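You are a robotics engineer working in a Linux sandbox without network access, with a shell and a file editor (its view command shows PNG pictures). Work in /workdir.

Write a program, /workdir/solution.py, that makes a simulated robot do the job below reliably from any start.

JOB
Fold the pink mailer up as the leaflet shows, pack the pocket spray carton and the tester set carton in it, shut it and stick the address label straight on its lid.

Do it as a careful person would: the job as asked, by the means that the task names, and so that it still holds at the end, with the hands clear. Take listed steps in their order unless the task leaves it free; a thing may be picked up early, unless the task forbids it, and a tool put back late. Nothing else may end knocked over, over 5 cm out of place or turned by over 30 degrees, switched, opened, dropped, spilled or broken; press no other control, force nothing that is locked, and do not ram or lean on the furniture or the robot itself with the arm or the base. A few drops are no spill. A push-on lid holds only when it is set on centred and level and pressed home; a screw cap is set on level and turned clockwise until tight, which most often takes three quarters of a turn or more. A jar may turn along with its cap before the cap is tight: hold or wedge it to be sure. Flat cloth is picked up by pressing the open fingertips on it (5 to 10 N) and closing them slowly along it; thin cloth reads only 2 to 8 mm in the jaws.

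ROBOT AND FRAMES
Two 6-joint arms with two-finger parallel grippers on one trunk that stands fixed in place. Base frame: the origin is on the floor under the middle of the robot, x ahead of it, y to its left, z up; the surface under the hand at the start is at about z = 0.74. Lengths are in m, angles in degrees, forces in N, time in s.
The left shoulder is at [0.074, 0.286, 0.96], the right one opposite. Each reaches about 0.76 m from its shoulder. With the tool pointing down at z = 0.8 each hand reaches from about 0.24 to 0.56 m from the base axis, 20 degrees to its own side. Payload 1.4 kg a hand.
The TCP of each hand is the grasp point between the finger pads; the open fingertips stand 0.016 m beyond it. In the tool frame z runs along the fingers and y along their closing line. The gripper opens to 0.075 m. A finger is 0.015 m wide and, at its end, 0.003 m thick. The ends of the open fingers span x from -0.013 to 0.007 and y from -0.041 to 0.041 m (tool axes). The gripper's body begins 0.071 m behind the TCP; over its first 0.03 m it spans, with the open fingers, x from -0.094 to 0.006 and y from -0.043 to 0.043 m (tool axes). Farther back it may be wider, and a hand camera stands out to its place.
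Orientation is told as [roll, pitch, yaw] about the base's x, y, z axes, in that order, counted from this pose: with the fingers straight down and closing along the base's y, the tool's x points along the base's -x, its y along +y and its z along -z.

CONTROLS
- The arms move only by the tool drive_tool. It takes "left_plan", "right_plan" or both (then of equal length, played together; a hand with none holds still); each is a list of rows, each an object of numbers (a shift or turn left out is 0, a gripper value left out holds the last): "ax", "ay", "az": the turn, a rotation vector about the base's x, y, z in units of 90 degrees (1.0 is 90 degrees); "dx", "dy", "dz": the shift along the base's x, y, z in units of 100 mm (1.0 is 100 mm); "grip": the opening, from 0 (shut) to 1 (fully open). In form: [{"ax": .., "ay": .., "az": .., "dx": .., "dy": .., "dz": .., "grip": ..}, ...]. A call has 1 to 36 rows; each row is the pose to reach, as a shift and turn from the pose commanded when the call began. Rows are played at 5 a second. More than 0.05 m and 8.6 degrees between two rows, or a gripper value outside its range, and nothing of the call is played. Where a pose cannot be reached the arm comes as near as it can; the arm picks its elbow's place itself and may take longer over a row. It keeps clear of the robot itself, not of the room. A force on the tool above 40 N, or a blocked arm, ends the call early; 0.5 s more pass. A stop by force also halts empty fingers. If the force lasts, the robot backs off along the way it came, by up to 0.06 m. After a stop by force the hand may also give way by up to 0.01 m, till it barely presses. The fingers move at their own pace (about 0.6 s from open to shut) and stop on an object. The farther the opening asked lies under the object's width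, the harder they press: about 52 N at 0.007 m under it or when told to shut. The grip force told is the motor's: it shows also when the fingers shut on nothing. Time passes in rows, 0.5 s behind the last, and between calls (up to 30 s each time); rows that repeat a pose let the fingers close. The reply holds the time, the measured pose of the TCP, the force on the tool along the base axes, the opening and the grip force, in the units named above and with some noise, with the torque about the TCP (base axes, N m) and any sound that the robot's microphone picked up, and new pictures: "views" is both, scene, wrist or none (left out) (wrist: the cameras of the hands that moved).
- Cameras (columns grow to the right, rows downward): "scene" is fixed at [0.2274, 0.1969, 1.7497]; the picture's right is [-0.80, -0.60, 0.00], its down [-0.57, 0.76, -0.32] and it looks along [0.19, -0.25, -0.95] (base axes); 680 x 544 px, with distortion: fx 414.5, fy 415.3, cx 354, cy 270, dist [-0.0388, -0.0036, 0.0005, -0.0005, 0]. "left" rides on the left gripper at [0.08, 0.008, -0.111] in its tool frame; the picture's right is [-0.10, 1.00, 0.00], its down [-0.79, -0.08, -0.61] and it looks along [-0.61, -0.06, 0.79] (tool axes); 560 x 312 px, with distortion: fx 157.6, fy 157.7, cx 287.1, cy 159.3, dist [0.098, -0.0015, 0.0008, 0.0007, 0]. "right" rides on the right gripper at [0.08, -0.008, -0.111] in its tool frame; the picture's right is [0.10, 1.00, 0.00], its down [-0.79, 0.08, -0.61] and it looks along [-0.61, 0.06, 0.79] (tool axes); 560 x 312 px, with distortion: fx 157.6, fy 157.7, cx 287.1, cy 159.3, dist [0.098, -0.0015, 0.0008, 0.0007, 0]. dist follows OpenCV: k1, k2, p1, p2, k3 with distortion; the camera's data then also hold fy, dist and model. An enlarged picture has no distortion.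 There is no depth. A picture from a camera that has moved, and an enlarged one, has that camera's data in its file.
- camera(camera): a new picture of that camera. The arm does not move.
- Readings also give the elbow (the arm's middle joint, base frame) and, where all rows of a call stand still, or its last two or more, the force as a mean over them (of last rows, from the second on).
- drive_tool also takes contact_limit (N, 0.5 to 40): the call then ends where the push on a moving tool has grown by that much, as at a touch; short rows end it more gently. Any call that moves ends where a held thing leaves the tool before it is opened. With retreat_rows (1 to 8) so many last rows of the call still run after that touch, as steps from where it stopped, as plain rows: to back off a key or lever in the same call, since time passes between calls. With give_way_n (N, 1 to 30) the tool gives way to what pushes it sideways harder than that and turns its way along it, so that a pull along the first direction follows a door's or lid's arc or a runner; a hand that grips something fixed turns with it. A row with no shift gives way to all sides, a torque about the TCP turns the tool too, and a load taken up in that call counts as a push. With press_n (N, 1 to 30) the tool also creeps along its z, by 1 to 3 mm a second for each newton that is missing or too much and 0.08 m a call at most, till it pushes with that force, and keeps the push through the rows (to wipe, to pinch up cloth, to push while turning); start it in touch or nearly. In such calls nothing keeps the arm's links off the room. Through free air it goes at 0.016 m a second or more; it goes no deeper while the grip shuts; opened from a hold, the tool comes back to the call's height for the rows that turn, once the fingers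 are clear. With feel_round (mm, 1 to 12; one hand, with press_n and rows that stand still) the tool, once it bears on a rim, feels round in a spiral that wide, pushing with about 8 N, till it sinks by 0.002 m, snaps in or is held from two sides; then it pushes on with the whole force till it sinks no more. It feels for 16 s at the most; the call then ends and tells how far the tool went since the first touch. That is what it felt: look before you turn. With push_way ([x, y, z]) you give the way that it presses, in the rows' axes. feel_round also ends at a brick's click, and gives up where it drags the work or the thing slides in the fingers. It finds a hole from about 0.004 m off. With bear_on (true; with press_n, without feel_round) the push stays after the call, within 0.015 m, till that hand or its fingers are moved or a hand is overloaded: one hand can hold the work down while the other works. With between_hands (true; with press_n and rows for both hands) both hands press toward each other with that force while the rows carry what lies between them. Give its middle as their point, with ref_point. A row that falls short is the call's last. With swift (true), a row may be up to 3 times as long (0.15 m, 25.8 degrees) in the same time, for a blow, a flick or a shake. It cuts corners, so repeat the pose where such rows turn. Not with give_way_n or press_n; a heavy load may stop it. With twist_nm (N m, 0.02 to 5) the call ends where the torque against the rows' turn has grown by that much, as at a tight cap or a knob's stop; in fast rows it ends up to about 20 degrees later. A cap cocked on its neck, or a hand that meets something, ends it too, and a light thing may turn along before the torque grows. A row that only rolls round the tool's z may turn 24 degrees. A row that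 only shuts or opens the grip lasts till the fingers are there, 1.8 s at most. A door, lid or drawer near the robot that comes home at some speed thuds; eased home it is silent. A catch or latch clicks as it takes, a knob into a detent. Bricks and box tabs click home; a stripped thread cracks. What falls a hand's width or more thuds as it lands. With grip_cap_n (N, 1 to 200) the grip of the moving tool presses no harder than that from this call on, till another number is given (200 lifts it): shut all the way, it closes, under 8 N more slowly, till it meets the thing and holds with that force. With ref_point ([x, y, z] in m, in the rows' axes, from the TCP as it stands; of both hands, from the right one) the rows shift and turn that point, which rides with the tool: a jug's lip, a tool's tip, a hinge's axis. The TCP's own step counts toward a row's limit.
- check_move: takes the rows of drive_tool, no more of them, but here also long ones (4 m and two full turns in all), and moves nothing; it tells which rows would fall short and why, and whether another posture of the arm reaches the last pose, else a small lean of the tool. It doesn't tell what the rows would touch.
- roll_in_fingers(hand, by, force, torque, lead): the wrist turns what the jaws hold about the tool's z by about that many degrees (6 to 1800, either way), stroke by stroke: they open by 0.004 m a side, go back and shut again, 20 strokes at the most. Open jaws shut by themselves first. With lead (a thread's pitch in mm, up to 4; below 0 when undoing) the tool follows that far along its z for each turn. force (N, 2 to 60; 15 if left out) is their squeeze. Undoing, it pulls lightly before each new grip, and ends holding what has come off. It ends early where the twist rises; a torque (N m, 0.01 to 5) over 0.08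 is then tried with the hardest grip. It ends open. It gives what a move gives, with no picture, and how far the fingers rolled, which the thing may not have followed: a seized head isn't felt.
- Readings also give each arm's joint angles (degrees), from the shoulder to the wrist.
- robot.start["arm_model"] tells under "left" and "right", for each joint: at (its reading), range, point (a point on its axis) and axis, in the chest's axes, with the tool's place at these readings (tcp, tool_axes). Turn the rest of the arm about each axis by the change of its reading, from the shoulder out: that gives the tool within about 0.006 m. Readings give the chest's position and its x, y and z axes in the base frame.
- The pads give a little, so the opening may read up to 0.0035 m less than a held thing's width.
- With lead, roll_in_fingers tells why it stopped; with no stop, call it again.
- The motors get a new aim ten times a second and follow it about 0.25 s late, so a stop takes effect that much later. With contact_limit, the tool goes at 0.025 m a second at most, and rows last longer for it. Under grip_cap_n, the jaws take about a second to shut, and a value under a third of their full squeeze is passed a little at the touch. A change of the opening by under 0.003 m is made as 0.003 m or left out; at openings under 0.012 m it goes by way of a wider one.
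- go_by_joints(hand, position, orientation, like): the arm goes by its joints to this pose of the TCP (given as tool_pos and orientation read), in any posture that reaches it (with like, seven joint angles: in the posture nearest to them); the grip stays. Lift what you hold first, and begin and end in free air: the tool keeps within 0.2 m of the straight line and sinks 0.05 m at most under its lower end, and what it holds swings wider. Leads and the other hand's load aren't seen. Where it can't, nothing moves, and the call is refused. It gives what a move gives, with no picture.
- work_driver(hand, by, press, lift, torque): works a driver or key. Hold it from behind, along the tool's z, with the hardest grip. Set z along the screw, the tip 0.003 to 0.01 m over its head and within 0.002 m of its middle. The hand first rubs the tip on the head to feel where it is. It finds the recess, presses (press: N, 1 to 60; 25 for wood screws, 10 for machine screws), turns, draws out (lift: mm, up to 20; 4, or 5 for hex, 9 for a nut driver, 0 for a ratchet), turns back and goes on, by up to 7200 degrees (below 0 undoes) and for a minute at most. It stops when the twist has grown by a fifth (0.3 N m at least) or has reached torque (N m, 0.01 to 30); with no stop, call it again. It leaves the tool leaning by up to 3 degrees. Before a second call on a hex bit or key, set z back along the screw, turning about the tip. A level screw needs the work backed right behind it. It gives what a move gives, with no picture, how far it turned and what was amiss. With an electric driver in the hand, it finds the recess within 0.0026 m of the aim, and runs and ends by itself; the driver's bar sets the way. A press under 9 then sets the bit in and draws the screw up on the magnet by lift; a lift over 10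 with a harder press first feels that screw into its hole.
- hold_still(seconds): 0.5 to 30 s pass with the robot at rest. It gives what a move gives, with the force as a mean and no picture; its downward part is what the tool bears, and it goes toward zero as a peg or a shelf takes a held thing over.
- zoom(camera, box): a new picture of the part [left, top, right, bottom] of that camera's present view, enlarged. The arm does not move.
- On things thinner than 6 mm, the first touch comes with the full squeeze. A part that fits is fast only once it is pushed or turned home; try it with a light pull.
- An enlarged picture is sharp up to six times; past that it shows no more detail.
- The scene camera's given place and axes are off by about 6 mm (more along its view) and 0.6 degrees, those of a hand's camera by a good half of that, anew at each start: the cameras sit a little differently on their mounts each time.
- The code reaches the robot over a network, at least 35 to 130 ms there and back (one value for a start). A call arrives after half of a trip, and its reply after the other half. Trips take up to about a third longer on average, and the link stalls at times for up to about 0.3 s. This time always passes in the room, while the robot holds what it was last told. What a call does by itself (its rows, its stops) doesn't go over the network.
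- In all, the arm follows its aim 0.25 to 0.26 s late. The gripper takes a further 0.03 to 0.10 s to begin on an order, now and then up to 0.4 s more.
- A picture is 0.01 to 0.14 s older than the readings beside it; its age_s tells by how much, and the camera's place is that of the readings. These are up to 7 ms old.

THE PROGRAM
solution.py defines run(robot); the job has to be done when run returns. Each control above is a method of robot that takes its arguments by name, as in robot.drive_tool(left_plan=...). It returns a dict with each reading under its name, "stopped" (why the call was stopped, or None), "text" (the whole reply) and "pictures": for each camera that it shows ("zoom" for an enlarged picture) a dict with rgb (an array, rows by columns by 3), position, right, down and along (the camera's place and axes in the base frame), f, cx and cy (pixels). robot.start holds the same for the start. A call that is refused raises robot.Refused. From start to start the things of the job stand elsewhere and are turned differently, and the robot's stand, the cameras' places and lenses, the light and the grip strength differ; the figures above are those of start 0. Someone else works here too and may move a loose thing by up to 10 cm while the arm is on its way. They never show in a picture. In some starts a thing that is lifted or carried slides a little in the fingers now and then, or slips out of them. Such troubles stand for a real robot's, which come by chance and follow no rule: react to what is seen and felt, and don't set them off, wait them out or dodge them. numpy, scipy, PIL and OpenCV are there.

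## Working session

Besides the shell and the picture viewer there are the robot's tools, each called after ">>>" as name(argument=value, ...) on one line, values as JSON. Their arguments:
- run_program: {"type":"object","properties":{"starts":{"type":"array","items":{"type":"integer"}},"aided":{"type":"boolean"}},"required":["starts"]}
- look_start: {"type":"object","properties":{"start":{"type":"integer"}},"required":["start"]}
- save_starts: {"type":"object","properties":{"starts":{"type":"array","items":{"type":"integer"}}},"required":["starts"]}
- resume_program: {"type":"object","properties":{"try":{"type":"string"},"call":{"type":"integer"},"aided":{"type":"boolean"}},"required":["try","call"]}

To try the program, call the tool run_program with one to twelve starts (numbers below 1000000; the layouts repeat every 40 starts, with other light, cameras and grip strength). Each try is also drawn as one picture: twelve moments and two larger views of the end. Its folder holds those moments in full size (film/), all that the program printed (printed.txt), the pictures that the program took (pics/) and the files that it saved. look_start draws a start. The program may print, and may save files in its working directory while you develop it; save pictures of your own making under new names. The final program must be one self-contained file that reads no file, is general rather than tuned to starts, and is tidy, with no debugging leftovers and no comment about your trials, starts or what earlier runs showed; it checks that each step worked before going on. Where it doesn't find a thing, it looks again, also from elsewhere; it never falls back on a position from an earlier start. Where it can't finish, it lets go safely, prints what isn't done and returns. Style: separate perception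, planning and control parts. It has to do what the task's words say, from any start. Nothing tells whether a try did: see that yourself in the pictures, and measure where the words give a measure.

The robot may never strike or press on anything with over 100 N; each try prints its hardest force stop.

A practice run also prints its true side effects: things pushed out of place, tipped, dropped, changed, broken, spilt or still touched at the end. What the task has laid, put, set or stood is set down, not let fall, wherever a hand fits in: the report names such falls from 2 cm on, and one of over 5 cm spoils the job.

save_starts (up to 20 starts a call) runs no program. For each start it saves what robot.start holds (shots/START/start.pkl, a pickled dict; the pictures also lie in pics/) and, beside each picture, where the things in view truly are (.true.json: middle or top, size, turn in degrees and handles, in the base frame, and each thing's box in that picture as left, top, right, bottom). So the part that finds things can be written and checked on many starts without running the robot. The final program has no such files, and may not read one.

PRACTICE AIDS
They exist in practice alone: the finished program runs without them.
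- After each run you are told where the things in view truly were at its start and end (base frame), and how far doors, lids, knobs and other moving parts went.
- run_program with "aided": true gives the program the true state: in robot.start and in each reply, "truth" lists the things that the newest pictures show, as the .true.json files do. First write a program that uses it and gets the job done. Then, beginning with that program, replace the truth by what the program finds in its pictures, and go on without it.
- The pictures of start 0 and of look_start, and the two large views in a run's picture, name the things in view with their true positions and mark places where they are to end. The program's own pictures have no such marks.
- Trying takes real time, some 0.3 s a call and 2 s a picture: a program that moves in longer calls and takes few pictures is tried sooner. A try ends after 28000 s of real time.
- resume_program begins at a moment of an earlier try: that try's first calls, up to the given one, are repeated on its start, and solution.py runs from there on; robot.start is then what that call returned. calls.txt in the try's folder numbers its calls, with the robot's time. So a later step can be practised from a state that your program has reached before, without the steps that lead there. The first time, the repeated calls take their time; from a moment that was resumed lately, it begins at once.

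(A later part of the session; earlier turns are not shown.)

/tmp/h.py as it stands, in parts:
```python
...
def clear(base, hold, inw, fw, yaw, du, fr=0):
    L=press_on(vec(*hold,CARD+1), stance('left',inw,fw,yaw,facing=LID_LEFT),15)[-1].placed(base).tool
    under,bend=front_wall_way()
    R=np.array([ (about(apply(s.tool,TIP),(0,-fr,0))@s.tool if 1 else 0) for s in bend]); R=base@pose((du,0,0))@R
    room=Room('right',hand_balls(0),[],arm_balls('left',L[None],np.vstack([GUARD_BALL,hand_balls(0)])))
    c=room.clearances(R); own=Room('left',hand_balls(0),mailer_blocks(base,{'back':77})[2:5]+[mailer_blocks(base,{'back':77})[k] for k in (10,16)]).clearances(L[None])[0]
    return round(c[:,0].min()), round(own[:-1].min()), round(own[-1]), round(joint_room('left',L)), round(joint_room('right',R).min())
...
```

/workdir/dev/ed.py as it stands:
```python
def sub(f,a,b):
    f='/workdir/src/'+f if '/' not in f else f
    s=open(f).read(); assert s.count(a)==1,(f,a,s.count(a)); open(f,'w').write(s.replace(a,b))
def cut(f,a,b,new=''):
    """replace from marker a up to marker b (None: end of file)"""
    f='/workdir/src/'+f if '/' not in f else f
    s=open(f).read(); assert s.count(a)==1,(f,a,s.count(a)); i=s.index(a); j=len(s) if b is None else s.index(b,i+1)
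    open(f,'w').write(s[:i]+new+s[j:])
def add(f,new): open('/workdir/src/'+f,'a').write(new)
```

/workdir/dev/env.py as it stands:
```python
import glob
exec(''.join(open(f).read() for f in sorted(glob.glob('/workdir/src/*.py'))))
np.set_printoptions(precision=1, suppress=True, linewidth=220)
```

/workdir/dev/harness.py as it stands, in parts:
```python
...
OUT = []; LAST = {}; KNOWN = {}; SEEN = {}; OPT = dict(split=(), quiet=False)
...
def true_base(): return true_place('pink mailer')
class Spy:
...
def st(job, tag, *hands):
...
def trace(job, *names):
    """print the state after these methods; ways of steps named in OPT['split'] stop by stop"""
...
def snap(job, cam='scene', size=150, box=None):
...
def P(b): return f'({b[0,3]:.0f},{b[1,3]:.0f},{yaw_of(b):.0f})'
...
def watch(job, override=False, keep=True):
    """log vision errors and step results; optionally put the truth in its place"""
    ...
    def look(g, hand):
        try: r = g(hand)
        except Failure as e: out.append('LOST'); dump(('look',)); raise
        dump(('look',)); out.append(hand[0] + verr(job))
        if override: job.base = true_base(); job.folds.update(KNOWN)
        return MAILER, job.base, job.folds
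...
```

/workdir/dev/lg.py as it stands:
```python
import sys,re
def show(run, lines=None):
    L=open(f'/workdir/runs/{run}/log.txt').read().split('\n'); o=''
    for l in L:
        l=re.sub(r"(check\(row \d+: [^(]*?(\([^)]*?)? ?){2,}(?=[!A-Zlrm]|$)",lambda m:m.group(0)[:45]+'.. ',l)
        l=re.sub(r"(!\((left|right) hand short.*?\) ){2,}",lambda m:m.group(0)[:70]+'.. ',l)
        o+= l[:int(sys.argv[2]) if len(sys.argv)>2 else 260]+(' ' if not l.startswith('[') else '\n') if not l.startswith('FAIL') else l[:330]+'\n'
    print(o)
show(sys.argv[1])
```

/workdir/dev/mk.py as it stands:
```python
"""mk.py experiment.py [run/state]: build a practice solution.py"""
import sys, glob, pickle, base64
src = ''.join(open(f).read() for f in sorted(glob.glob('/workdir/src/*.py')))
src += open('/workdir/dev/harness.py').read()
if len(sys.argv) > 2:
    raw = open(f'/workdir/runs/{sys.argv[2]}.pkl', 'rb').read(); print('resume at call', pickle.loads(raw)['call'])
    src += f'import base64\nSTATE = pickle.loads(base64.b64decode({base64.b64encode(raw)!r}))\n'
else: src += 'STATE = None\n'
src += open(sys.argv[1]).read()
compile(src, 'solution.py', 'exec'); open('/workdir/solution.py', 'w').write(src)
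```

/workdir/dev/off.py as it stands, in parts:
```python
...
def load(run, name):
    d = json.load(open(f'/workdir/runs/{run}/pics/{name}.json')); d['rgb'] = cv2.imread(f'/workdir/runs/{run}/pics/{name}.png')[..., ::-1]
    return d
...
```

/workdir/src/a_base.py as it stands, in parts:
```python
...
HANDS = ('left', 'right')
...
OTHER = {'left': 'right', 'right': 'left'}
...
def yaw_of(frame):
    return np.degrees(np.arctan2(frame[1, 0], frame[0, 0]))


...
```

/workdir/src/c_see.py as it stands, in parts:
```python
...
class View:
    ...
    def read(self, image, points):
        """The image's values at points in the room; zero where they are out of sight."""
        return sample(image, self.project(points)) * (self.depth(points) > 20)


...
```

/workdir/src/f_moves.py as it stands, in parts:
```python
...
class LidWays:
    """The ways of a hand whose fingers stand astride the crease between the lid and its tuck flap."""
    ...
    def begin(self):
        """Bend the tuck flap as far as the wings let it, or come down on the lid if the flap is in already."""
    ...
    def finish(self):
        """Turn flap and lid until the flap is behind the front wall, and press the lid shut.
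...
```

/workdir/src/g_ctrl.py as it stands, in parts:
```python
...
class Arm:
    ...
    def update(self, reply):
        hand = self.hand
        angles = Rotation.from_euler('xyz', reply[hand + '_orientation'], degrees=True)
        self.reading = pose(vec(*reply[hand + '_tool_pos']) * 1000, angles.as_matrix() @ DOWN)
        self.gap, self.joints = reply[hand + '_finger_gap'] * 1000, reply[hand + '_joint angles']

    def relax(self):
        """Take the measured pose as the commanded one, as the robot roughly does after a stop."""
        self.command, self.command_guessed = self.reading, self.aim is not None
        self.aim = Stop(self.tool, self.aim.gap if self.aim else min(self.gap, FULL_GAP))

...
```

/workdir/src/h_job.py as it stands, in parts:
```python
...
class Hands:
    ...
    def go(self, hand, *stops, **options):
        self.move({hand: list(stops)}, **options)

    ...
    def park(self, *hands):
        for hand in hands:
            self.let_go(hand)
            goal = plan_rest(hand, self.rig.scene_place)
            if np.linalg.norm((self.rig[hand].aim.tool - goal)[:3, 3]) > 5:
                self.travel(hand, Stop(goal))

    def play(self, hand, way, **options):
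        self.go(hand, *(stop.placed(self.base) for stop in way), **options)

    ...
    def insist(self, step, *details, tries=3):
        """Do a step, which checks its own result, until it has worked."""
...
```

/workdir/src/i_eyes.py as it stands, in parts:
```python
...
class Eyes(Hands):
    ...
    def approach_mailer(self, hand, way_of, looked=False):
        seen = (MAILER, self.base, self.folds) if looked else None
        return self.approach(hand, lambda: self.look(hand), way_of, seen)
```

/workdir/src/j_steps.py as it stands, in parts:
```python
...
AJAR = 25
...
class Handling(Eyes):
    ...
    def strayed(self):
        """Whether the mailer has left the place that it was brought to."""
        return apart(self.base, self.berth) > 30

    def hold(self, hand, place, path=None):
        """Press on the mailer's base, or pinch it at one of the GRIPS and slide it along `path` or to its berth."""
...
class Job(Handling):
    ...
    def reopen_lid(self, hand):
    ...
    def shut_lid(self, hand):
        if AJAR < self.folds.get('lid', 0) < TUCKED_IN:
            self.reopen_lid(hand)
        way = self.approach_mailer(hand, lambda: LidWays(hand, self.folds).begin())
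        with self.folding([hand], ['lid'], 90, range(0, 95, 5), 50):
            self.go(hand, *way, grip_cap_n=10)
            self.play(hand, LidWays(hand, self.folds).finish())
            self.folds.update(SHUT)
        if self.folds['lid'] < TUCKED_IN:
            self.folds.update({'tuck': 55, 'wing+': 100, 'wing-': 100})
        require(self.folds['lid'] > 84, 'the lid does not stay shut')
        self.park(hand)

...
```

```bash
cd /workdir && python dev/lg.py 160_start25 260 | tail -12; python dev/lg.py 160_start20 260 | tail -9; grep -n "def joint_room" -A16 src/b_arm.py; cat dev/state.py | head -30; grep -n "^def tuck_way" -B22 -A22 src/f_moves.py
```

```text
lock_side_wall l B=89 [s15 344]
FAIL pack spray: the spray carton slipped from the fingers l<-1,-1,-0> sp<-0,2,-1> sp<-1,1,0> MOVED l<18,3,7> MOVED !!STOP@388(stopped in row 26 (left hand): the held thing left the tool; the comma) l<1,-0,0> L=3
pack spray CLEAR@399(the spray carton slipped from the fingers) l<-0,-0,0> sp<0,4,-1> MOVED sp<0,4,-1> sp<2,2,-0>  [s16 438]
pack tester l<-1,1,0> te<1,5,-1> MOVED te<0,5,-0> te<2,2,-0>  [s17 468]
bring r tuck(390,0,-90) r<1,-5,0> MOVED r<3,-5,-0> T=-2 [s18 489]
fold_wing l l<-2,-1,-0> m<-1,1,-1 w-99/102> w-=102 [s19 504]
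fold_wing r l<-1,-1,-1> r<-0,-3,-0 w-111/102> m<1,-2,-0 w+100/98> L=1 w+=98 [s20 530]
fold_tuck l m<-2,2,-1 T55/49> L=-1 T=49 [s21 543]
FAIL shut_lid l: the lid does not stay shut l<-2,-0,-1> !!STOP@552(stopped in row 7 (left hand): the held thing left the tool; the comman) m<-2,-0,-0 L55/54 w-90/102 w+89/98 T69/53> B=91 L=54 T=53
FAIL shut_lid l: the lid does not stay shut CLEAR@558(the lid does not stay shut) l<-2,-1,-0> m<-1,-0,-0 L55/54 w-91/102 T78/51> 
FAIL shut_lid l: the lid does not stay shut CLEAR@577(the lid does not stay shut) l<-2,-1,-0> m<-3,0,-0 L55/54 w-91/102 T82/50> t+=93 T=50
GAVE UP in step 22: the lid does not stay shut END t=1337 i+86 i-94 L54 t-85 T50 sp(1,13,1)z11 te(-1,11,1)z29 la(312,-93,11)z75 {'name': 'address label', 'centre': [0.377, -0.313, 0.815], 'size': [0.06, 0.08, 0.0], 'yaw': -82.0, 'tilt': 0, 'foot_top_z': [0.815, 0.816]}  
pack tester l<-4,-1,1> te<2,6,0> MOVED te<1,5,0> te<-0,1,1>  [s17 425]
bring r tuck(401,-18,-91) r<2,-1,1> MOVED r<4,0,0> B=90 L=2 T=-2 [s18 444]
fold_wing l l<-3,-2,-0> m<-2,-1,-0 w-104/98> w-=98 [s19 459]
fold_wing r l<-2,-2,-0> r<3,-1,1> m<3,-1,0 w+105/101> w+=101 [s20 485]
fold_tuck l m<-4,-0,0 T53/50> i+=86 L=-2 t+=93 T=50 [s21 498]
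FAIL shut_lid l: the lid does not stay shut l<-4,-1,0> !!STOP@506(stopped in row 36 (left hand): the held thing left the tool; the comma) m<-3,-0,1 L69/67 w+89/100 T91/103> L=67 T=103
FAIL shut_lid l: the lid does not stay shut CLEAR@512(the lid does not stay shut) l<-2,-2,0 w+90/100> MOVED l<-3,-1,0 w+90/100> m<-4,-3,0 L54/54 w+91/100> B=91 L=54 T=52
FAIL shut_lid l: the lid does not stay shut CLEAR@539(the lid does not stay shut) l<-2,-4,-0> m<-4,-3,0 L54/54 w+89/100> 
GAVE UP in step 22: the lid does not stay shut END t=1169 i-85 L54 t-94 T52 sp(-3,12,-180)z11 te(1,6,-1)z29 la(331,44,14)z75 {'name': 'address label', 'centre': [0.468, -0.338, 0.815], 'size': [0.06, 0.08, 0.0], 'yaw': -81.0, 'tilt': 0, 'foot_top_z': [0.815, 0.816]}  
57:def joint_room(hand, tool):
58-    """Degrees left before the first joint meets its end; the elbow's end is put short of the stretched arm."""
59-    joints = joints_for(hand, tool)
60-    return np.minimum(joints - JOINT_RANGE[:, 0], JOINT_RANGE[:, 1] - joints).min(-1)
61-
62-
63-def pointing(way, camera):
64-    """Tool axes with the fingers along `way` and the hand's camera on the side of `camera`."""
65-    z = unit(way)
66-    x = unit(np.asarray(camera, float) - z * (z @ camera))
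67-    return np.stack([x, np.cross(z, x), z], 1)
68-
69-
70-def lean(hand, inward=0.0, forward=0.0, yaw=0.0):
71-    """Tool axes with the fingers tilted from straight down towards the middle and ahead."""
72-    s = SIDE[hand]
73-    return turn((-s * inward, 0, 0)) @ turn((0, -forward, 0)) @ turn((0, 0, s * yaw)) @ DOWN
exec(open('/workdir/dev/off.py').read()); exec(open('/workdir/dev/lay.py').read())
def offline(s):
    """base, table, places of a layout, from a run if there is one"""
    f=sorted(glob.glob(f'/workdir/runs/*_start{s}/found.pkl')+glob.glob(f'/workdir/shots/{s}/found.pkl'))
    if not f:
        class R: start=pickle.load(open(f'/workdir/shots/{s}/start.pkl','rb'))
        j=Eyes(R); j.base=search(j.overviews[:1],MAILER,range(0,360,6))[0]; j.survey.blank_lies_at(j.base)
        for v in j.overviews: j.survey.add_picture(v,True)
        j.survey.settle(); j.survey.settle(); j.base=j.survey.blank; j.find_things()
        f=[f'/workdir/shots/{s}/found.pkl']; pickle.dump(dict(table=vars(j.table),job=dict(base=j.base,places=j.places)),open(f[0],'wb'))
    d=pickle.load(open(f[0],'rb')); t=Table.__new__(Table); t.__dict__.update(d['table'])
    return d['job']['base'],t,d['job']['places']
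def chart(table,places,bases,k=.33):
    im=np.full((int(760*k),int(1000*k),3),255,np.uint8)
    def px(p): p=np.asarray(p); return np.round(np.stack([(500-p[...,1])*k,(860-p[...,0])*k],-1)).astype(np.int32)
    X,Y=np.meshgrid(860-np.arange(im.shape[0])/k,500-np.arange(im.shape[1])/k,indexing='ij'); P=np.stack([X,Y,X*0+TABLE],-1)
    im[table.inset(P)>0]=(200,230,200); im[table.distance(P)<0]=(120,120,120)
    for n,p in places.items():
        b=thing_block(n,p); cv2.fillPoly(im,[px(apply(b.frame,np.array([(-1,-1,0),(1,-1,0),(1,1,0),(-1,1,0)])*b.size/2))],dict(spray=(150,0,255),tester=(255,130,0),label=(0,0,0))[n])
    for pts,col in bases:
        q=px(pts); q=q[(q>=0).all(1)&(q<im.shape[1::-1]).all(1)]; im[q[:,1],q[:,0]]=col
    return im
def P(b): return f'({b[0,3]:.0f},{b[1,3]:.0f},{yaw_of(b):.0f})'
218-    hinge = Hinge('wing' + MARK[hand], LID_V + 60)
219-
220-    def tip(angle, moment=70, radius=38, behind=5, **more):
221-        rotation = stance(hand, 60, 35 * np.clip(angle / 130, 0, 1))
222-        return hinge.press(radius, angle, rotation, moment, behind, **more)
223-
224-    return [tip(0, 0, 75, 32), tip(0, 0, 38, 32), tip(0, 0), *map(tip, range(15, 151, 15)),
225-            tip(162, rest=8), *(tip(angle, 0) for angle in (140, 115, 90, 65)), tip(45, 0, 70)]
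226-
227-
228-def anchor_way(hand):
229-    """Keep the tray from sliding while the other hand bends the tuck flap."""
230-    above, *down = rim_way(hand, -28, 9)
231-    return [above.moved(UP * 20), above, *down]
232-
233-
234-def side_anchor_way(hand):
235-    """The same from so far aside that the lid can swing past."""
236-    above, *down = press_on(vec(-SIDE[hand] * (HALF_U - 7), -20, WALL + CARD), stance(hand, 45, 10), 9)
237-    return [above.moved((-SIDE[hand] * 25, 0, 15)), above, *down]
238-
239-
240:def tuck_way(hand):
241-    """Turn the pinched tuck flap about its crease, then let go of it."""
242-    held = pinch_way(hand, 'tuck', UPRIGHT)[-1]
243-
244-    def flap(angle):
245-        lid = -max(0, angle - 50) / 2
246-        return panel_frames(np.eye(4), {'back': 90, 'lid': lid, 'tuck': angle})['tuck']
247-
248-    def turned(angle, **more):
249-        return held.placed(flap(angle) @ inverse(flap(0))).but(**{'push': vec(0, 1.5, -1), 'rest': 0, **more})
250-
251-    free = turned(50, gap=36, push=(0, 0, 0), rest=0.6)
252-    return [*map(turned, range(0, 81, 10)), turned(88, rest=6), turned(70), turned(50), free,
253-            free.moved(free.tool[:3, 2] * -60)]
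254-
255-
256-class LidWays:
257-    """The ways of a hand whose fingers stand astride the crease between the lid and its tuck flap."""
258-
259-    def __init__(self, hand, folds):
260-        self.hand, self.ajar, self.slack = hand, folds.get('lid', 0), folds['tuck']
261-        self.station = -SIDE[hand] * 3
262-        self.lid = Hinge('lid', self.station)
```

```bash
cd /workdir && grep -n "^GRIPS" -A42 src/f_moves.py; sed -n 1,125p src/i_eyes.py
```

```text
12:GRIPS = {'front': (45, 38, 40), 'lid': (50, 80, 40), 'tuck': (38, 10, 30)}
13-
14-
15-class Hinge:
16-    """A place on a crease, from which points are named by radius and angle."""
17-
18-    def __init__(self, name, station=0.0, folds=UPRIGHT):
19-        panel = PANELS[name]
20-        frame = panel_frames(np.eye(4), folds)[panel.parent]
21-        self.origin = apply(frame, panel.pivot + abs(panel.axis) * station)
22-        self.up = frame[:3, 2]
23-        self.out = frame[:3, :3] @ np.cross(UP, panel.axis)
24-
25-    def ray(self, angle):
26-        return self.out * cosd(angle) + self.up * sind(angle)
27-
28-    def at(self, radius, angle, behind=0.0):
29-        """The point on the flap when folded to `angle`, or so far off its outer face."""
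30-        return self.origin + radius * self.ray(angle) + behind * self.ray(angle - 90)
31-
32-    def press(self, radius, angle, rotation, moment=0.0, behind=4.0, **more):
33-        """Shut fingertips that push the flap to `angle` against its crease's moment (N mm)."""
34-        return touch(self.at(radius, angle, behind), rotation,
35-                     push=self.ray(angle + 90) * moment / radius, **{'speed': 70, **more})
36-
37-
38-def stance(hand, inward=0.0, forward=0.0, yaw=0.0, facing=LID_AWAY):
39-    """A lean of the tool in the axes of a mailer that faces a given way."""
40-    return turn((0, 0, -facing)) @ lean(hand, inward, forward, yaw)
41-
42-
43-def touch(point, rotation, gap=0.0, across=0.0, **more):
44-    return Stop(tip_at(point, rotation, across), gap, **more)
45-
46-
47-def press_on(point, rotation, force):
48-    """Come down gently on a point and push."""
49-    down = touch(point, rotation, speed=LANDING)
50-    return [down.moved(UP * 14), down, down.but(push=UP * -force)]
51-
52-
53-def steepening(base):
54-    """While the lid points to the left, a hold near the robot has to lean less, to keep off the trunk."""


# ============================================================== control: looking

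FINGERTIP_BOX = (200, 100, 380, 200)
HIGH_LOOKS = [(170, 0, 10, 0), (70, 15, 10, -60)]
CLOSE_LOOKS = [(50, 0, 10, 0), (50, 45, 10, 0), (60, 15, 25, 20), (60, 10, 0, -70), (110, 10, 5, 0)]
SEARCH_SPOTS = [(480, 60), (480, 300), (330, 330), (600, 200)]


class Eyes(Hands):
    """Looking for things, and finding out how far the robot is from what it reads."""

    def __init__(self, robot):
        super().__init__(robot)
        self.survey = Survey(self.rig)
        self.overviews = [self.rig.placed(*entry) for entry in robot.start['pictures'].items()]

    def look_from(self, hand, spot, height, inward, forward, yaw):
        rotation = lean(hand, inward, forward, yaw)
        tool = tip_at(spot + UP * height - rotation[:, 2] * (1, 1, 0) * 40, rotation)
        self.travel(hand, Stop(within_reach(hand, tool), FULL_GAP))
        return self.rig.view(hand)

    def find(self, shape, yaws, views, hands, height=TABLE, least=0.5):
        """Search the whole table in these pictures, then with the hands' cameras until the thing is there."""
        for hand, (x, y) in [(None, (0, 0))] + [(hand, spot) for spot in SEARCH_SPOTS for hand in hands]:
            if hand:
                views = [self.look_from(hand, vec(x, SIDE[hand] * y, TABLE), 200, 0, 12, 0)]
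                self.park(hand)
            rough, score = search(views, shape, yaws, height=height) if views else (None, 0)
            if score > least:
                return refine(views, shape, rough)[0]
        raise Failure(f'the {shape.colour} thing is nowhere to be seen')

    def overview(self):
        """The scene camera's picture with both hands out of the way."""
        self.park(*HANDS)
        self.overviews.append(self.rig.view('scene'))
        return self.overviews[-1]

    def find_blank(self):
        self.base = self.find(MAILER, range(0, 360, 6), [self.overview()], HANDS)

    def calibrate(self, looks):
        """Picture the flat blank from the scene camera and from several poses of each hand."""
        survey, rough = self.survey, looks is HIGH_LOOKS
        self.find_blank()
        survey.blank_lies_at(self.base)
        rim = MAILER.points('outline', self.base, {})
        survey.add_picture(self.rig.view('scene', self.overviews[-1].box_round(rim)), True)
        for hand in HANDS:
            used = 0
            for k, look in enumerate(looks):
                view = self.look_from(hand, apply(survey.blank, (0, 20, 0)), *look)
                used += survey.add_picture(view, rough)
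                if rough:
                    self.overviews.append(view)
                elif k % 3 == 0:
                    survey.add_fingertips(self.rig.view(hand, FINGERTIP_BOX))
                survey.settle()
            self.park(hand)
            require(used >= len(looks) / 2, f'the {hand} camera does not make out the blank')
        self.base, after = survey.blank, locate([self.overview()], MAILER, survey.blank)
        if after and apart(after[0], self.base) > 8:
            survey.forget_placing()
            raise Failure('the blank was moved')

    def find_thing(self, name, views):
        if name == 'label':
            self.places[name] = self.find(SHAPES[name], range(-180, 0, 9), views, ['right'], TABLE + FEEDER[2], 0.72)
        else:
            self.places[name] = self.find(SHAPES[name], range(0, 180, 9), views, ['left'])

    def find_things(self):
        for view in self.overviews:
            self.rig.place_again(view)
        for name in SHAPES:
            self.find_thing(name, self.overviews)
        self.look_at('label')
        self.table = Table(self.overviews, self.obstacles() + mailer_blocks(self.base, {}))

    def loose_folds(self):
        """The creases that may have sprung a little, with the degrees by which they may be off."""
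        if self.folds.get('inner-', 0) > 80:
            return {'lid': 3, **{name: 6 for name in ('tuck', 'wing+', 'wing-') if name in self.folds}}
        walls = FRONT_EARS_SPRUNG if self.folds.get('inner+', 0) > 80 else WALLS_UP
        return {name: 3 for name in walls if name in self.folds}

    def view_of(self, hand, point, *lean_of_hand):
        self.let_go(hand)
        self.travel(hand, Stop(plan_look(self.room(hand), point, *lean_of_hand), FULL_GAP))
        return self.rig.view(hand)

    def mailer_view(self, camera, height=20):
        middle, crosswise = self.base[:3, 3] + UP * height, abs(self.base[0, 0])
        if camera == 'left' and crosswise > 0.7 and 'right' not in self.holds:
            return self.view_of(camera, middle + (-110, -40, 0), 5)
        if camera in HANDS:
            return self.view_of(camera, middle + (-55 * crosswise, SIDE[camera] * 50, 0), 35)
        surroundings = apply(self.base, np.c_[arc((0, 0), 250, 0, 330, 12), np.zeros(12)])
        return self.rig.view('scene', self.overview().box_round(surroundings))

    def spot_mailer(self, views):
        found = locate(views, MAILER, self.base, self.folds, self.loose_folds())
        if found:
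            self.base, self.folds = found
        return bool(found)

    def look(self, hand):
        """Find the mailer anew with this hand's camera, if need be with the scene camera's help."""
        if not self.spot_mailer([self.mailer_view(hand)]):
            self.park(hand)
            views = [self.rig.view('scene'), self.look_from(hand, self.base[:3, 3], 300, 20, 12, 0)]
            require(self.spot_mailer(views) and self.spot_mailer([self.mailer_view(hand)]),
                    'the mailer is not where it was')
        return MAILER, self.base, self.folds

    def measure(self, cameras, creases, angles, height):
        views = [self.mailer_view(camera, height) for camera in cameras]
        fit = fit_fold(views, self.base, self.folds, self.loose_folds(), creases, angles)
        require(agreement(views, MAILER, *fit) > 0.5, 'the mailer is not where it was')
        self.base, self.folds = fit

    @contextmanager
```

```bash
cd /workdir && sed -n 53,100p src/f_moves.py; cat > /tmp/e.py <<'EOF'
exec(open('/workdir/dev/ed.py').read())
sub('j_steps.py', """            self.reopen_lid(hand)
        way = self.approach_mailer(hand, lambda: LidWays""", """            self.reopen_lid(hand)
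        if self.folds.get('lid', 0) < AJAR and self.strayed():
            self.hold(OTHER[hand], 'front')
            self.park(OTHER[hand])
        way = self.approach_mailer(hand, lambda: LidWays""")
EOF
python /tmp/e.py; cat > dev/x2.py <<'EOF'
def run(robot):
    job = begin(robot); watch(job); OPT['stop'] = True
    for h in HANDS: job.rig[h].relax()
    job.folds.update({'lid': -5, 'tuck': 55, 'wing+': 100, 'wing-': 100}); hand, other = 'left', 'right'
    job.base = true_base(); job.look(hand); print(P(job.base), P(job.berth)); trace(job, 'slide', 'park')
    job.insist(job.shut_lid, hand); print(open('log.txt').read(), P(job.base))
EOF
python dev/mk.py dev/x2.py 160_start25/s21
```

```text
def steepening(base):
    """While the lid points to the left, a hold near the robot has to lean less, to keep off the trunk."""
    for_shoulder = np.interp(np.linalg.norm((base[:3, 3] - SHOULDER)[:2]), (410, 500), (25, 0))
    for_stand = np.interp(apply(base, (-45, -HALF_V, 0))[0], (320, 355), (20, 0))
    return max(for_shoulder, for_stand) * (base[0, 0] > 0.7)


def pinch_way(hand, place, folds, steeper=0.0):
    """Take the front wall, the lid or the tuck flap where it stands, and hold its wall upright."""
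    station, radius, inward = GRIPS[place]
    upright = {'front': 90, 'back': 90, 'lid': folds.get('lid', 0) * (place == 'lid')}

    def grip(state, gap, forward=0, **more):
        point = Hinge(place, -SIDE[hand] * station, state).at(radius, state.get(place, 0))
        leaning = turn((state.get('lid', 0) * (state is upright), 0, 0))
        return touch(point, leaning @ stance(hand, inward - steeper, forward, -90), gap, **more)

    gap, height = {'front': (40, 45), 'lid': (72, 90), 'tuck': (60, 60)}[place]
    overhang = vec(0, cosd(folds['back'] + folds.get('lid', 0)) * 37, 0) * (place == 'lid')
    return [grip(folds, gap, 8 * (place != 'front')).moved(overhang + UP * height),
            grip(folds, gap, speed=80).moved(overhang), grip(upright, 30, speed=60), grip(upright, 0, rest=0.4)]


def holding_way(hand, place, folds):
    way = pinch_way(hand, place, folds)
    return way + [way[-1].but(push=STEADYING)]


def prise_way():
    """The stops that loosen the tuck flap and end on the table, that pinch it, and that swing the lid up.

    A finger's pad lifts the edge by friction, so far that it no longer lies flat and a fingertip fits under it."""
    hinge, edge = Hinge('back'), TUCK_END - HALF_V

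    def pad(radius, angle, inward, outward=0.0, onward=0.0, gap=40, **more):
        return touch(hinge.at(radius, angle), stance('left', inward, facing=LID_LEFT), gap, gap / 2,
                     push=hinge.ray(angle) * outward + hinge.ray(angle + 90) * onward, **{'speed': 70, **more})

    outside, bite = pad(edge + 9, 0, 8, speed=LANDING), edge - 25
    loosen = [outside.moved(UP * 14), outside, pad(edge + 9, 0, 8, 0, -7), pad(edge, 0, 8, -11, -7, speed=20),
              pad(edge, 0, 8, -7), pad(edge, 6, 6, -6, 1), pad(edge, 14, 2, -6, 1),
              pad(edge, 28, -8, -6, 1, rest=1.2), pad(edge, 12, 4, -3), pad(edge + 14, 5, 20),
              pad(edge + 14, 3, 47), pad(edge + 12, 0.3, 47, 0, -2, speed=LANDING, rest=0.4)]
    pinch = [pad(edge + 12, 0.3, 47), pad(edge - 10, 0.3, 47, speed=30), pad(edge - 12, 6, 56, -1, speed=40),
             pad(edge - 14, 15, 62, -1, 1), pad(bite, 16, 68), pad(bite, 18, 68, gap=0, rest=0.6)]
    return loosen, pinch, [
        *(pad(bite, angle, 94 - angle, 2.5, 0.6, 0, speed=80) for angle in (26, 37, 48)),
        pad(bite, 60, 36, 2.5, 0.6, 0, speed=80, rest=2), pad(bite, 42, 50, gap=0, speed=100),
resume at call 543
```

>>> resume_program(try="168_start25", call=651, aided=true)

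```text
start 25: the program ran to its end; ended at 1491 s after 45 calls; force stops 0; side effects: none; picture: runs/170_start25/film.png
truly, at the start (base frame, m): pink mailer middle [0.483, -0.034, 0.741], turned 9.0 degrees; pocket spray carton middle [0.401, 0.292, 0.749], turned 49.0 degrees; pink mailer inside top [0.482, -0.03, 0.742], turned 9.0 degrees; tester set carton middle [0.622, 0.24, 0.748], turned 25.0 degrees; address label middle [0.377, -0.313, 0.815], turned -82.0 degrees; pink mailer left inner wall middle [0.305, -0.062, 0.741], turned to -0.0 degrees (shut 90.0, open 0.0); pink mailer left wall top middle [0.336, -0.057, 0.741], turned to -0.0 degrees (shut 90.0, open 0.0); pink mailer left outer wall middle [0.368, -0.052, 0.741], turned to -0.0 degrees (shut 90.0, open 0.0); pink mailer left front ear middle [0.39, -0.128, 0.741], turned to -0.0 degrees (shut 90.0, open 0.0); pink mailer left lid wing middle [0.361, 0.109, 0.741], turned to 0.0 degrees (shut 90.0, open 0.0); pink mailer tuck flap middle [0.447, 0.199, 0.741], turned to -0.0 degrees (shut 90.0, open 0.0); pink mailer left back ear middle [0.366, 0.028, 0.741], turned to 0.0 degrees (shut 90.0, open 0.0); pink mailer lid middle [0.458, 0.124, 0.741], turned to -0.0 degrees (shut 90.0, open 0.0); pink mailer front wall middle [0.495, -0.113, 0.741], turned to 0.0 degrees (shut 90.0, open 0.0); pink mailer back wall middle [0.471, 0.046, 0.741], turned to -0.0 degrees (shut 90.0, open 0.0); label feeder middle [0.419, -0.307, 0.777], turned -82.0 degrees
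truly, at the end (base frame, m): pink mailer middle [0.46, -0.001, 0.741], turned -100.0 degrees; pocket spray carton middle [0.483, -0.006, 0.751], turned -100.0 degrees; pink mailer inside top [0.464, -0.002, 0.742], turned -100.0 degrees; tester set carton middle [0.486, -0.005, 0.769], turned -100.0 degrees; address label middle [0.377, -0.313, 0.815], turned -82.0 degrees; pink mailer left lid wing middle [0.486, 0.068, 0.84], turned to 101.8 degrees (shut 90.0, open 0.0); pink mailer left wall top middle [0.475, 0.082, 0.8], turned to 84.9 degrees (shut 90.0, open 0.0); pink mailer tuck flap middle [0.45, 0.001, 0.897], turned to 61.0 degrees (shut 90.0, open 0.0); pink mailer left outer wall middle [0.476, 0.085, 0.771], turned to 89.5 degrees (shut 90.0, open 0.0); pink mailer front wall middle [0.409, 0.008, 0.77], turned to 89.4 degrees (shut 90.0, open 0.0); pink mailer lid middle [0.493, -0.007, 0.846], turned to 20.2 degrees (shut 90.0, open 0.0); pink mailer right lid wing middle [0.459, -0.076, 0.839], turned to 97.9 degrees (shut 90.0, open 0.0); pink mailer back wall middle [0.51, -0.01, 0.771], turned to 90.5 degrees (shut 90.0, open 0.0); pink mailer right wall top middle [0.445, -0.084, 0.799], turned to 95.3 degrees (shut 90.0, open 0.0); pink mailer right inner wall middle [0.446, -0.081, 0.771], turned to 84.0 degrees (shut 90.0, open 0.0); pink mailer right outer wall middle [0.445, -0.087, 0.771], turned to 89.6 degrees (shut 90.0, open 0.0)
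truly, parts that move: pink mailer left inner wall turns from 90 (shut) to 0 (open) degrees: -0 at the start, -0 to 94.4 on the way, 94.4 at the end; pink mailer left wall top turns from 90 (shut) to 0 (open) degrees: -0 at the start, -0 to 84.9 on the way, 84.9 at the end; pink mailer left outer wall turns from 90 (shut) to 0 (open) degrees: -0 at the start, -0 to 89.5 on the way, 89.5 at the end; pink mailer left front ear turns from 90 (shut) to 0 (open) degrees: -0 at the start, -0 to 89.4 on the way, 89.4 at the end; pink mailer left lid wing turns from 90 (shut) to 0 (open) degrees: 0 at the start, 0 to 101.8 on the way, 101.8 at the end; pink mailer tuck flap turns from 90 (shut) to 0 (open) degrees: -0 at the start, -0 to 104.2 on the way, 61 at the end; pink mailer left back ear turns from 90 (shut) to 0 (open) degrees: 0 at the start, 0 to 0 on the way, 0 at the end; pink mailer lid turns from 90 (shut) to 0 (open) degrees: -0 at the start, -5 to 25.5 on the way, 20.2 at the end
(475,-5,-92) (390,0,-90)
park: l[-552 -486 202] lag[0 0 -1] F[0 0 0] g75 box[1 1 0]y-0 i+=84 L=-5 t+=95
slide: r[42 -43 41] lag[3 -8 -2] F[2 -2 1] g2 box[-2 9 0]y0 
park: r[475 -120 227] lag[1 -2 1] F[0 0 0] g44 box[-2 9 0]y0 
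FAIL shut_lid l: the lid does not stay shut l<-1,-1,0> r<1,-2,0> l<-1,-1,-0> m<-2,-0,-0 L21/20 w-90/102> L=20 T=61
```

```bash
cd /workdir && python - <<'EOF'
exec(open('/workdir/dev/off.py').read())
import glob
for f in sorted(glob.glob('runs/160_start*/s21.pkl')):
    d=pickle.load(open(f,'rb')); g=d['job']['gauge']; m=d['seen']['pink mailer']; b=d['job']['base']
    print(f, np.round(g[:3,3]), round(yaw_of(g),1), m['centre'], m['yaw'], np.round(b[:2,3]), round(yaw_of(b)))
EOF
python dev/lg.py 160_start25 200 | head -4
```

```text
runs/160_start20/s21.pkl [-4. -1.  0.] -1.0 [0.406, -0.006, 0.741] -91.0 [401. -10.] -92
runs/160_start22/s21.pkl [-2. -3.  0.] 0.3 [0.402, -0.001, 0.741] -91.0 [400.   3.] -90
runs/160_start23/s21.pkl [9. 1. 0.] 0.3 [0.388, -0.004, 0.741] -91.0 [396.   3.] -90
runs/160_start24/s21.pkl [-2.  2.  0.] 0.2 [0.36, -0.03, 0.741] -87.0 [360. -24.] -87
runs/160_start25/s21.pkl [-10.  -1.   0.] 0.1 [0.404, 0.0, 0.741] -90.0 [395.   2.] -90
calibrate  lay_out_blank(463,-30,-0) la<2,-2,-0> sp<-1,1,-0> te<-1,1,1> la<2,-2,-0>  calibrate  [s3 93]
raise_back_wall r<-4,-0,0> l<-0,0,0> m<-0,-0,0 B79/80> B=80 L=3 [s4 125]
raise_front_wall l<1,-2,-0> r<-3,1,0> m<-0,-0,-0 F87/85> B=76 F=85 [s5 167]
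put_aside spray sp<2,3,-0> sp<1,4,-1>  bring l front(405,120,-90) l<1,-2,-0> B=73 F=90 [s6 200]
```

View /workdir/runs/170_start25/film.png

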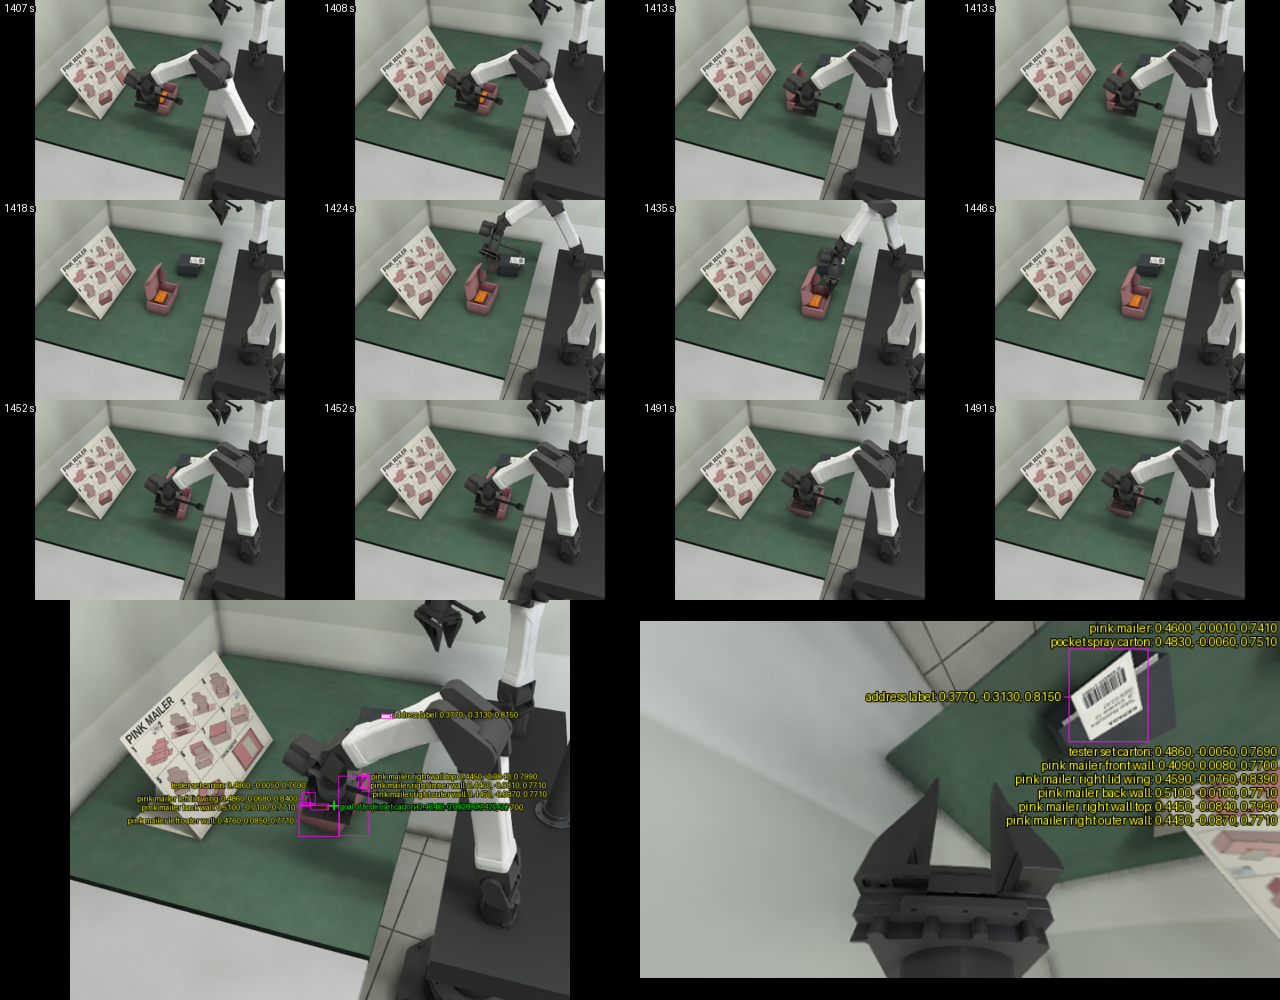

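```bash
cd /workdir && grep -n "^def lid_way" -A48 runs/166*/solution.py | cut -d- -f2- | cut -c1-150; tail -22 runs/166*/solution.py | grep -v '^STATE' | cut -c1-220; cat runs/166*/printed.txt | cut -c1-200
```

```text
1244:def lid_way(hand, folds):
    """Squeeze the tuck flap towards the lid, turn both until it is behind the front wall, and press the lid shut.

    The two form a wedge that creeps out of the jaws, so these keep closing while they turn."""
    station, first, slack = -SIDE[hand] * 3, folds.get('lid', 0), folds['tuck']
    top = Hinge('lid', station)

    def axes(forward):
        return turn((forward, 0, 0)) @ stance(hand, 26, 0, -90)

    def straddle(lid, tuck, radius, lead, force=0.0, spare=0.0, behind=2.5, **more):
        """One finger on the tuck flap, pushing it towards the lid's crease, and the other over the lid."""
        lid = max(lid, min(first + lid * 0.7, 49) if force else first)
        point = Hinge('tuck', station, {**UPRIGHT, 'lid': lid}).at(radius, tuck, behind)
        forward, inwards = min(lid - lead, 36), unit(top.origin - point)
        gap = min(((point - top.origin) @ top.ray(lid + 90) - 1) / cosd(lid - forward) + spare, 68)
        push = inwards * force + np.cross(inwards, (1, 0, 0)) * np.clip((lid - first) / 11, -1.2, 2.4)
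        return touch(point, axes(forward), gap, -SIDE[hand] * gap / 2, push=push, **{'speed': 20, **more})

    def press(angle, gap, forward, force, **more):
        return touch(top.at(70, angle, 1.5), axes(forward), gap, SIDE[hand] * gap / 2,
                     push=UP * -force, **{'speed': 30, **more})

    home = [press(84, 52, 0, 5), press(90, 56, 0, 10, rest=8), press(90, 56, 0, 0),
            press(90, 56, 0, 0, speed=100).moved(UP * 70)]
    if first > TUCKED_IN:
        return [press(first, 52, 0, 0).moved(UP * 40), press(first, 52, 0, 1), press(76, 52, 0, 4), *home]
    start = straddle(0, slack, 44, -6, spare=60, behind=22)
    return [start.moved(UP * 15), start, straddle(0, slack, 44, -6, spare=60, behind=5, speed=40),
            straddle(10, slack + 6, 44, 6, 0.3, 30), straddle(14, slack + 18, 44, 14, 1.5, 24),
            straddle(15, max(78, slack + 24), 44, 18, 3.1, 16), straddle(16, 95, 44, 22, 3.7, 9),
            straddle(18, 108, 43, 26, 3.8, 3, rest=0.4), straddle(20, 116, 41, 26, 2.8, rest=0.4),
            *(straddle(lid, 116, radius, 24, 2.2 - lid / 40, speed=18)
              for lid, radius in ((29, 39), (38, 36), (46, 32), (54, 28), (62, 25))),
            press(71, 30, 20, 3), press(76, 38, 5, 4), *home]


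# ============================================================== planning: the cartons

GRIP_DEPTH = 10.0
RESTING_HEIGHT = {'spray': CARD, 'tester': CARD + CARTONS['spray'][2]}


def carton_balls(name, held):
    """Balls in tool axes that fill a carton in the hand."""
    spots = [CARTONS[name] * (a, b, 1) / 2 - vec(a, b, 0) * 12 for a in (-1, 0, 1) for b in (-1, 1)]
    return np.c_[apply(inverse(held), spots), [14] * len(spots)]


        count[1] = 1
        try: insist(step, *a, **k)
        finally: count[1] = 0; job.done = count[0]
        if count[0] >= 3 and OPT.get('save', True): save(job, f's{count[0]}')
    job.insist = counted; keep = dict(job.folds)
    if job.done: job.find_things = lambda: None
    try:
        for p in PHASES: getattr(job, p)()
    except Failure as e: log(f'GAVE UP in step {count[0]}: {e}', True)
    except SystemExit: return
    job.stand_clear(); verdict(job)
import base64
def run(robot):
    job = begin(robot); watch(job); OPT['stop'] = True
    hand = 'left'; a = job.rig[hand]
    way = job.approach_mailer(hand, lambda: lid_way(hand, job.folds))
    print(np.cumsum([len(l) for l in a.legs(way)]), [round(s.gap) for s in way])
    for i, j in ((0, 8), (8, 11), (11, 13), (13, 15), (15, 19)):
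        job.rig.heard = ''
        job.go(hand, *way[i:j], grip_cap_n=10)
        st(job, f'{j - 1} {re.findall("left_grip_force: (.*)", job.rig.heard)} {re.findall("stopped in (row ..)", job.rig.heard)}', hand)
[  4   7  15  20  23  27  32  36  40  44  47  50  53  56  59  62 104 108 112] [68, 68, 66, 65, 60, 55, 48, 41, 38, 36, 32, 28, 25, 30, 38, 52, 56, 56, 56]
7 ['6.6'] []: l[-5 9 123] lag[2 1 1] F[0 0 -4] g41 box[2 2 0]y1 B=91 L=21 T=115
10 ['1.7', '3.7'] ['row 11']: l[-3 -19 101] lag[0 3 5] F[-1 -1 -1] g32 box[2 4 0]y1 L=53 T=112
12 ['3.3'] []: l[-6 -32 85] lag[3 4 5] F[0 0 -2] g25 box[0 3 0]y-0 L=68
14 ['0.6'] []: l[-9 -40 68] lag[6 7 9] F[0 0 -1] g39 box[0 3 0]y-0 L=83 T=96
18 ['0.1', '0.0'] []: l[-7 -48 126] lag[4 2 6] F[0 0 2] g56 box[0 3 0]y-0 L=92 T=88
```

```bash
cd /workdir && tail -24 runs/170*/calls.txt | tr '\n' ';'; cat > dev/x2.py <<'EOF'
def run(robot):
    job = begin(robot); watch(job); OPT['stop'] = True
    for h in HANDS: job.rig[h].relax()
    job.folds.update({'lid': -5, 'tuck': 55, 'wing+': 100, 'wing-': 100}); hand, other = 'left', 'right'
    job.base = true_base(); job.look(hand)
    way = job.approach_mailer(hand, lambda: LidWays(hand, job.folds).begin()); print(job.folds['lid'], job.folds['tuck'], OUT); OUT.clear()
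    for k, s in enumerate(way):
        job.go(hand, s, grip_cap_n=10); st(job, f'b{k}', hand)
        if k in (1, 3, 5, 6): snap(job, hand, box=(150, 40, 430, 230))
    for k, s in enumerate(LidWays(hand, job.folds).finish()[:3]):
        job.play(hand, [s]); st(job, f'f{k}', hand)
        if k in (0, 2): snap(job, hand, box=(150, 40, 430, 230))
    print(OUT)
EOF
python dev/mk.py dev/x2.py 160_start25/s21
```

```text
673 1434.5 s camera;674 1434.7 s camera;675 1435.8 s drive_tool;676 1438.2 s drive_tool;677 1438.5 s check_move;678 1445.1 s drive_tool;679 1445.2 s camera;680 1445.6 s camera;681 1446.1 s check_move;682 1451.0 s drive_tool;683 1451.1 s camera;684 1451.6 s camera;685 1451.9 s check_move;686 1457.6 s drive_tool;687 1457.7 s camera;688 1465.1 s drive_tool;689 1473.0 s drive_tool;690 1481.1 s drive_tool;691 1483.0 s drive_tool;692 1483.3 s check_move;693 1488.6 s drive_tool;694 1488.7 s camera;695 1490.9 s camera;696 1491.0 s zoom;resume at call 543
```

>>> resume_program(try="170_start25", call=678, aided=true)

```text
start 25: the program ran to its end; ended at 1482 s after 50 calls; force stops 0; side effects: order box lid is still touched; order box flap is still touched; picture: runs/171_start25/film.png
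truly, at the start (base frame, m): pink mailer middle [0.483, -0.034, 0.741], turned 9.0 degrees; pocket spray carton middle [0.401, 0.292, 0.749], turned 49.0 degrees; pink mailer inside top [0.482, -0.03, 0.742], turned 9.0 degrees; tester set carton middle [0.622, 0.24, 0.748], turned 25.0 degrees; address label middle [0.377, -0.313, 0.815], turned -82.0 degrees; pink mailer left inner wall middle [0.305, -0.062, 0.741], turned to -0.0 degrees (shut 90.0, open 0.0); pink mailer left wall top middle [0.336, -0.057, 0.741], turned to -0.0 degrees (shut 90.0, open 0.0); pink mailer left outer wall middle [0.368, -0.052, 0.741], turned to -0.0 degrees (shut 90.0, open 0.0); pink mailer left front ear middle [0.39, -0.128, 0.741], turned to -0.0 degrees (shut 90.0, open 0.0); pink mailer left lid wing middle [0.361, 0.109, 0.741], turned to 0.0 degrees (shut 90.0, open 0.0); pink mailer tuck flap middle [0.447, 0.199, 0.741], turned to -0.0 degrees (shut 90.0, open 0.0); pink mailer left back ear middle [0.366, 0.028, 0.741], turned to 0.0 degrees (shut 90.0, open 0.0); pink mailer lid middle [0.458, 0.124, 0.741], turned to -0.0 degrees (shut 90.0, open 0.0); pink mailer front wall middle [0.495, -0.113, 0.741], turned to 0.0 degrees (shut 90.0, open 0.0); pink mailer back wall middle [0.471, 0.046, 0.741], turned to -0.0 degrees (shut 90.0, open 0.0); label feeder middle [0.419, -0.307, 0.777], turned -82.0 degrees
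truly, at the end (base frame, m): pink mailer middle [0.418, 0.002, 0.741], turned -91.0 degrees; address label middle [0.377, -0.313, 0.815], turned -82.0 degrees; pink mailer tuck flap middle [0.374, 0.003, 0.834], turned to 96.4 degrees (shut 90.0, open 0.0); pink mailer lid middle [0.427, 0.002, 0.828], turned to 54.1 degrees (shut 90.0, open 0.0); pink mailer left lid wing middle [0.415, 0.075, 0.811], turned to 101.7 degrees (shut 90.0, open 0.0); pink mailer front wall middle [0.366, 0.003, 0.77], turned to 89.5 degrees (shut 90.0, open 0.0); pink mailer left wall top middle [0.418, 0.087, 0.8], turned to 84.9 degrees (shut 90.0, open 0.0); pink mailer right lid wing middle [0.413, -0.072, 0.811], turned to 97.9 degrees (shut 90.0, open 0.0); pink mailer left inner wall middle [0.418, 0.083, 0.772], turned to 94.4 degrees (shut 90.0, open 0.0); pink mailer left outer wall middle [0.418, 0.09, 0.771], turned to 89.5 degrees (shut 90.0, open 0.0); pink mailer back wall middle [0.468, 0.002, 0.771], turned to 91.1 degrees (shut 90.0, open 0.0); pink mailer right wall top middle [0.417, -0.082, 0.8], turned to 94.9 degrees (shut 90.0, open 0.0); pink mailer right outer wall middle [0.417, -0.085, 0.771], turned to 89.6 degrees (shut 90.0, open 0.0); label feeder middle [0.419, -0.307, 0.777], turned -82.0 degrees; mailer leaflet middle [0.82, -0.012, 0.873], turned -93.0 degrees
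truly, parts that move: pink mailer left inner wall turns from 90 (shut) to 0 (open) degrees: -0 at the start, -0 to 94.4 on the way, 94.4 at the end; pink mailer left wall top turns from 90 (shut) to 0 (open) degrees: -0 at the start, -0 to 84.9 on the way, 84.9 at the end; pink mailer left outer wall turns from 90 (shut) to 0 (open) degrees: -0 at the start, -0 to 89.5 on the way, 89.5 at the end; pink mailer left front ear turns from 90 (shut) to 0 (open) degrees: -0 at the start, -0 to -0 on the way, -0 at the end; pink mailer left lid wing turns from 90 (shut) to 0 (open) degrees: 0 at the start, 0 to 101.8 on the way, 101.7 at the end; pink mailer tuck flap turns from 90 (shut) to 0 (open) degrees: -0 at the start, -0 to 114.9 on the way, 96.4 at the end; pink mailer left back ear turns from 90 (shut) to 0 (open) degrees: 0 at the start, 0 to 0 on the way, 0 at the end; pink mailer lid turns from 90 (shut) to 0 (open) degrees: -0 at the start, -5 to 54.1 on the way, 54.1 at the end
-5.610667981721917 54.257363327166644 ['l<-0,-1,-0>', 'l<-2,0,0>']
b0: l[-6 63 201] lag[3 3 6] F[0 0 1] g69 box[2 0 0]y-0 i+=84 L=-5 t+=95 T=52
b1: l[-4 52 189] lag[1 4 4] F[0 0 0] g69 box[2 0 0]y-0 T=68
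b2: l[-6 19 169] lag[3 10 9] F[0 0 1] g66 box[2 0 0]y-0 L=10 T=72
b3: l[-7 9 156] lag[4 10 7] F[0 0 -1] g66 box[2 0 0]y-0 L=15 T=77
b4: l[-7 8 145] lag[4 6 10] F[0 1 -1] g60 box[2 0 0]y-0 T=87
b5: l[-8 8 128] lag[5 5 12] F[0 1 -1] g57 box[2 1 0]y-0 L=18 T=102
b6: l[-8 10 119] lag[5 2 10] F[0 1 -2] g51 box[2 1 0]y-0 L=22 T=113
f0: l[-7 7 117] lag[4 3 7] F[0 0 -2] g43 box[2 4 0]y-0 L=30 T=115
f1: l[-7 -8 108] lag[4 8 11] F[-1 -1 0] g39 box[2 8 0]y-1 L=46 T=102
f2: l[-8 -17 102] lag[5 8 11] F[-1 -1 0] g35 box[2 9 0]y-1 B=91 L=54 T=96
[]
```

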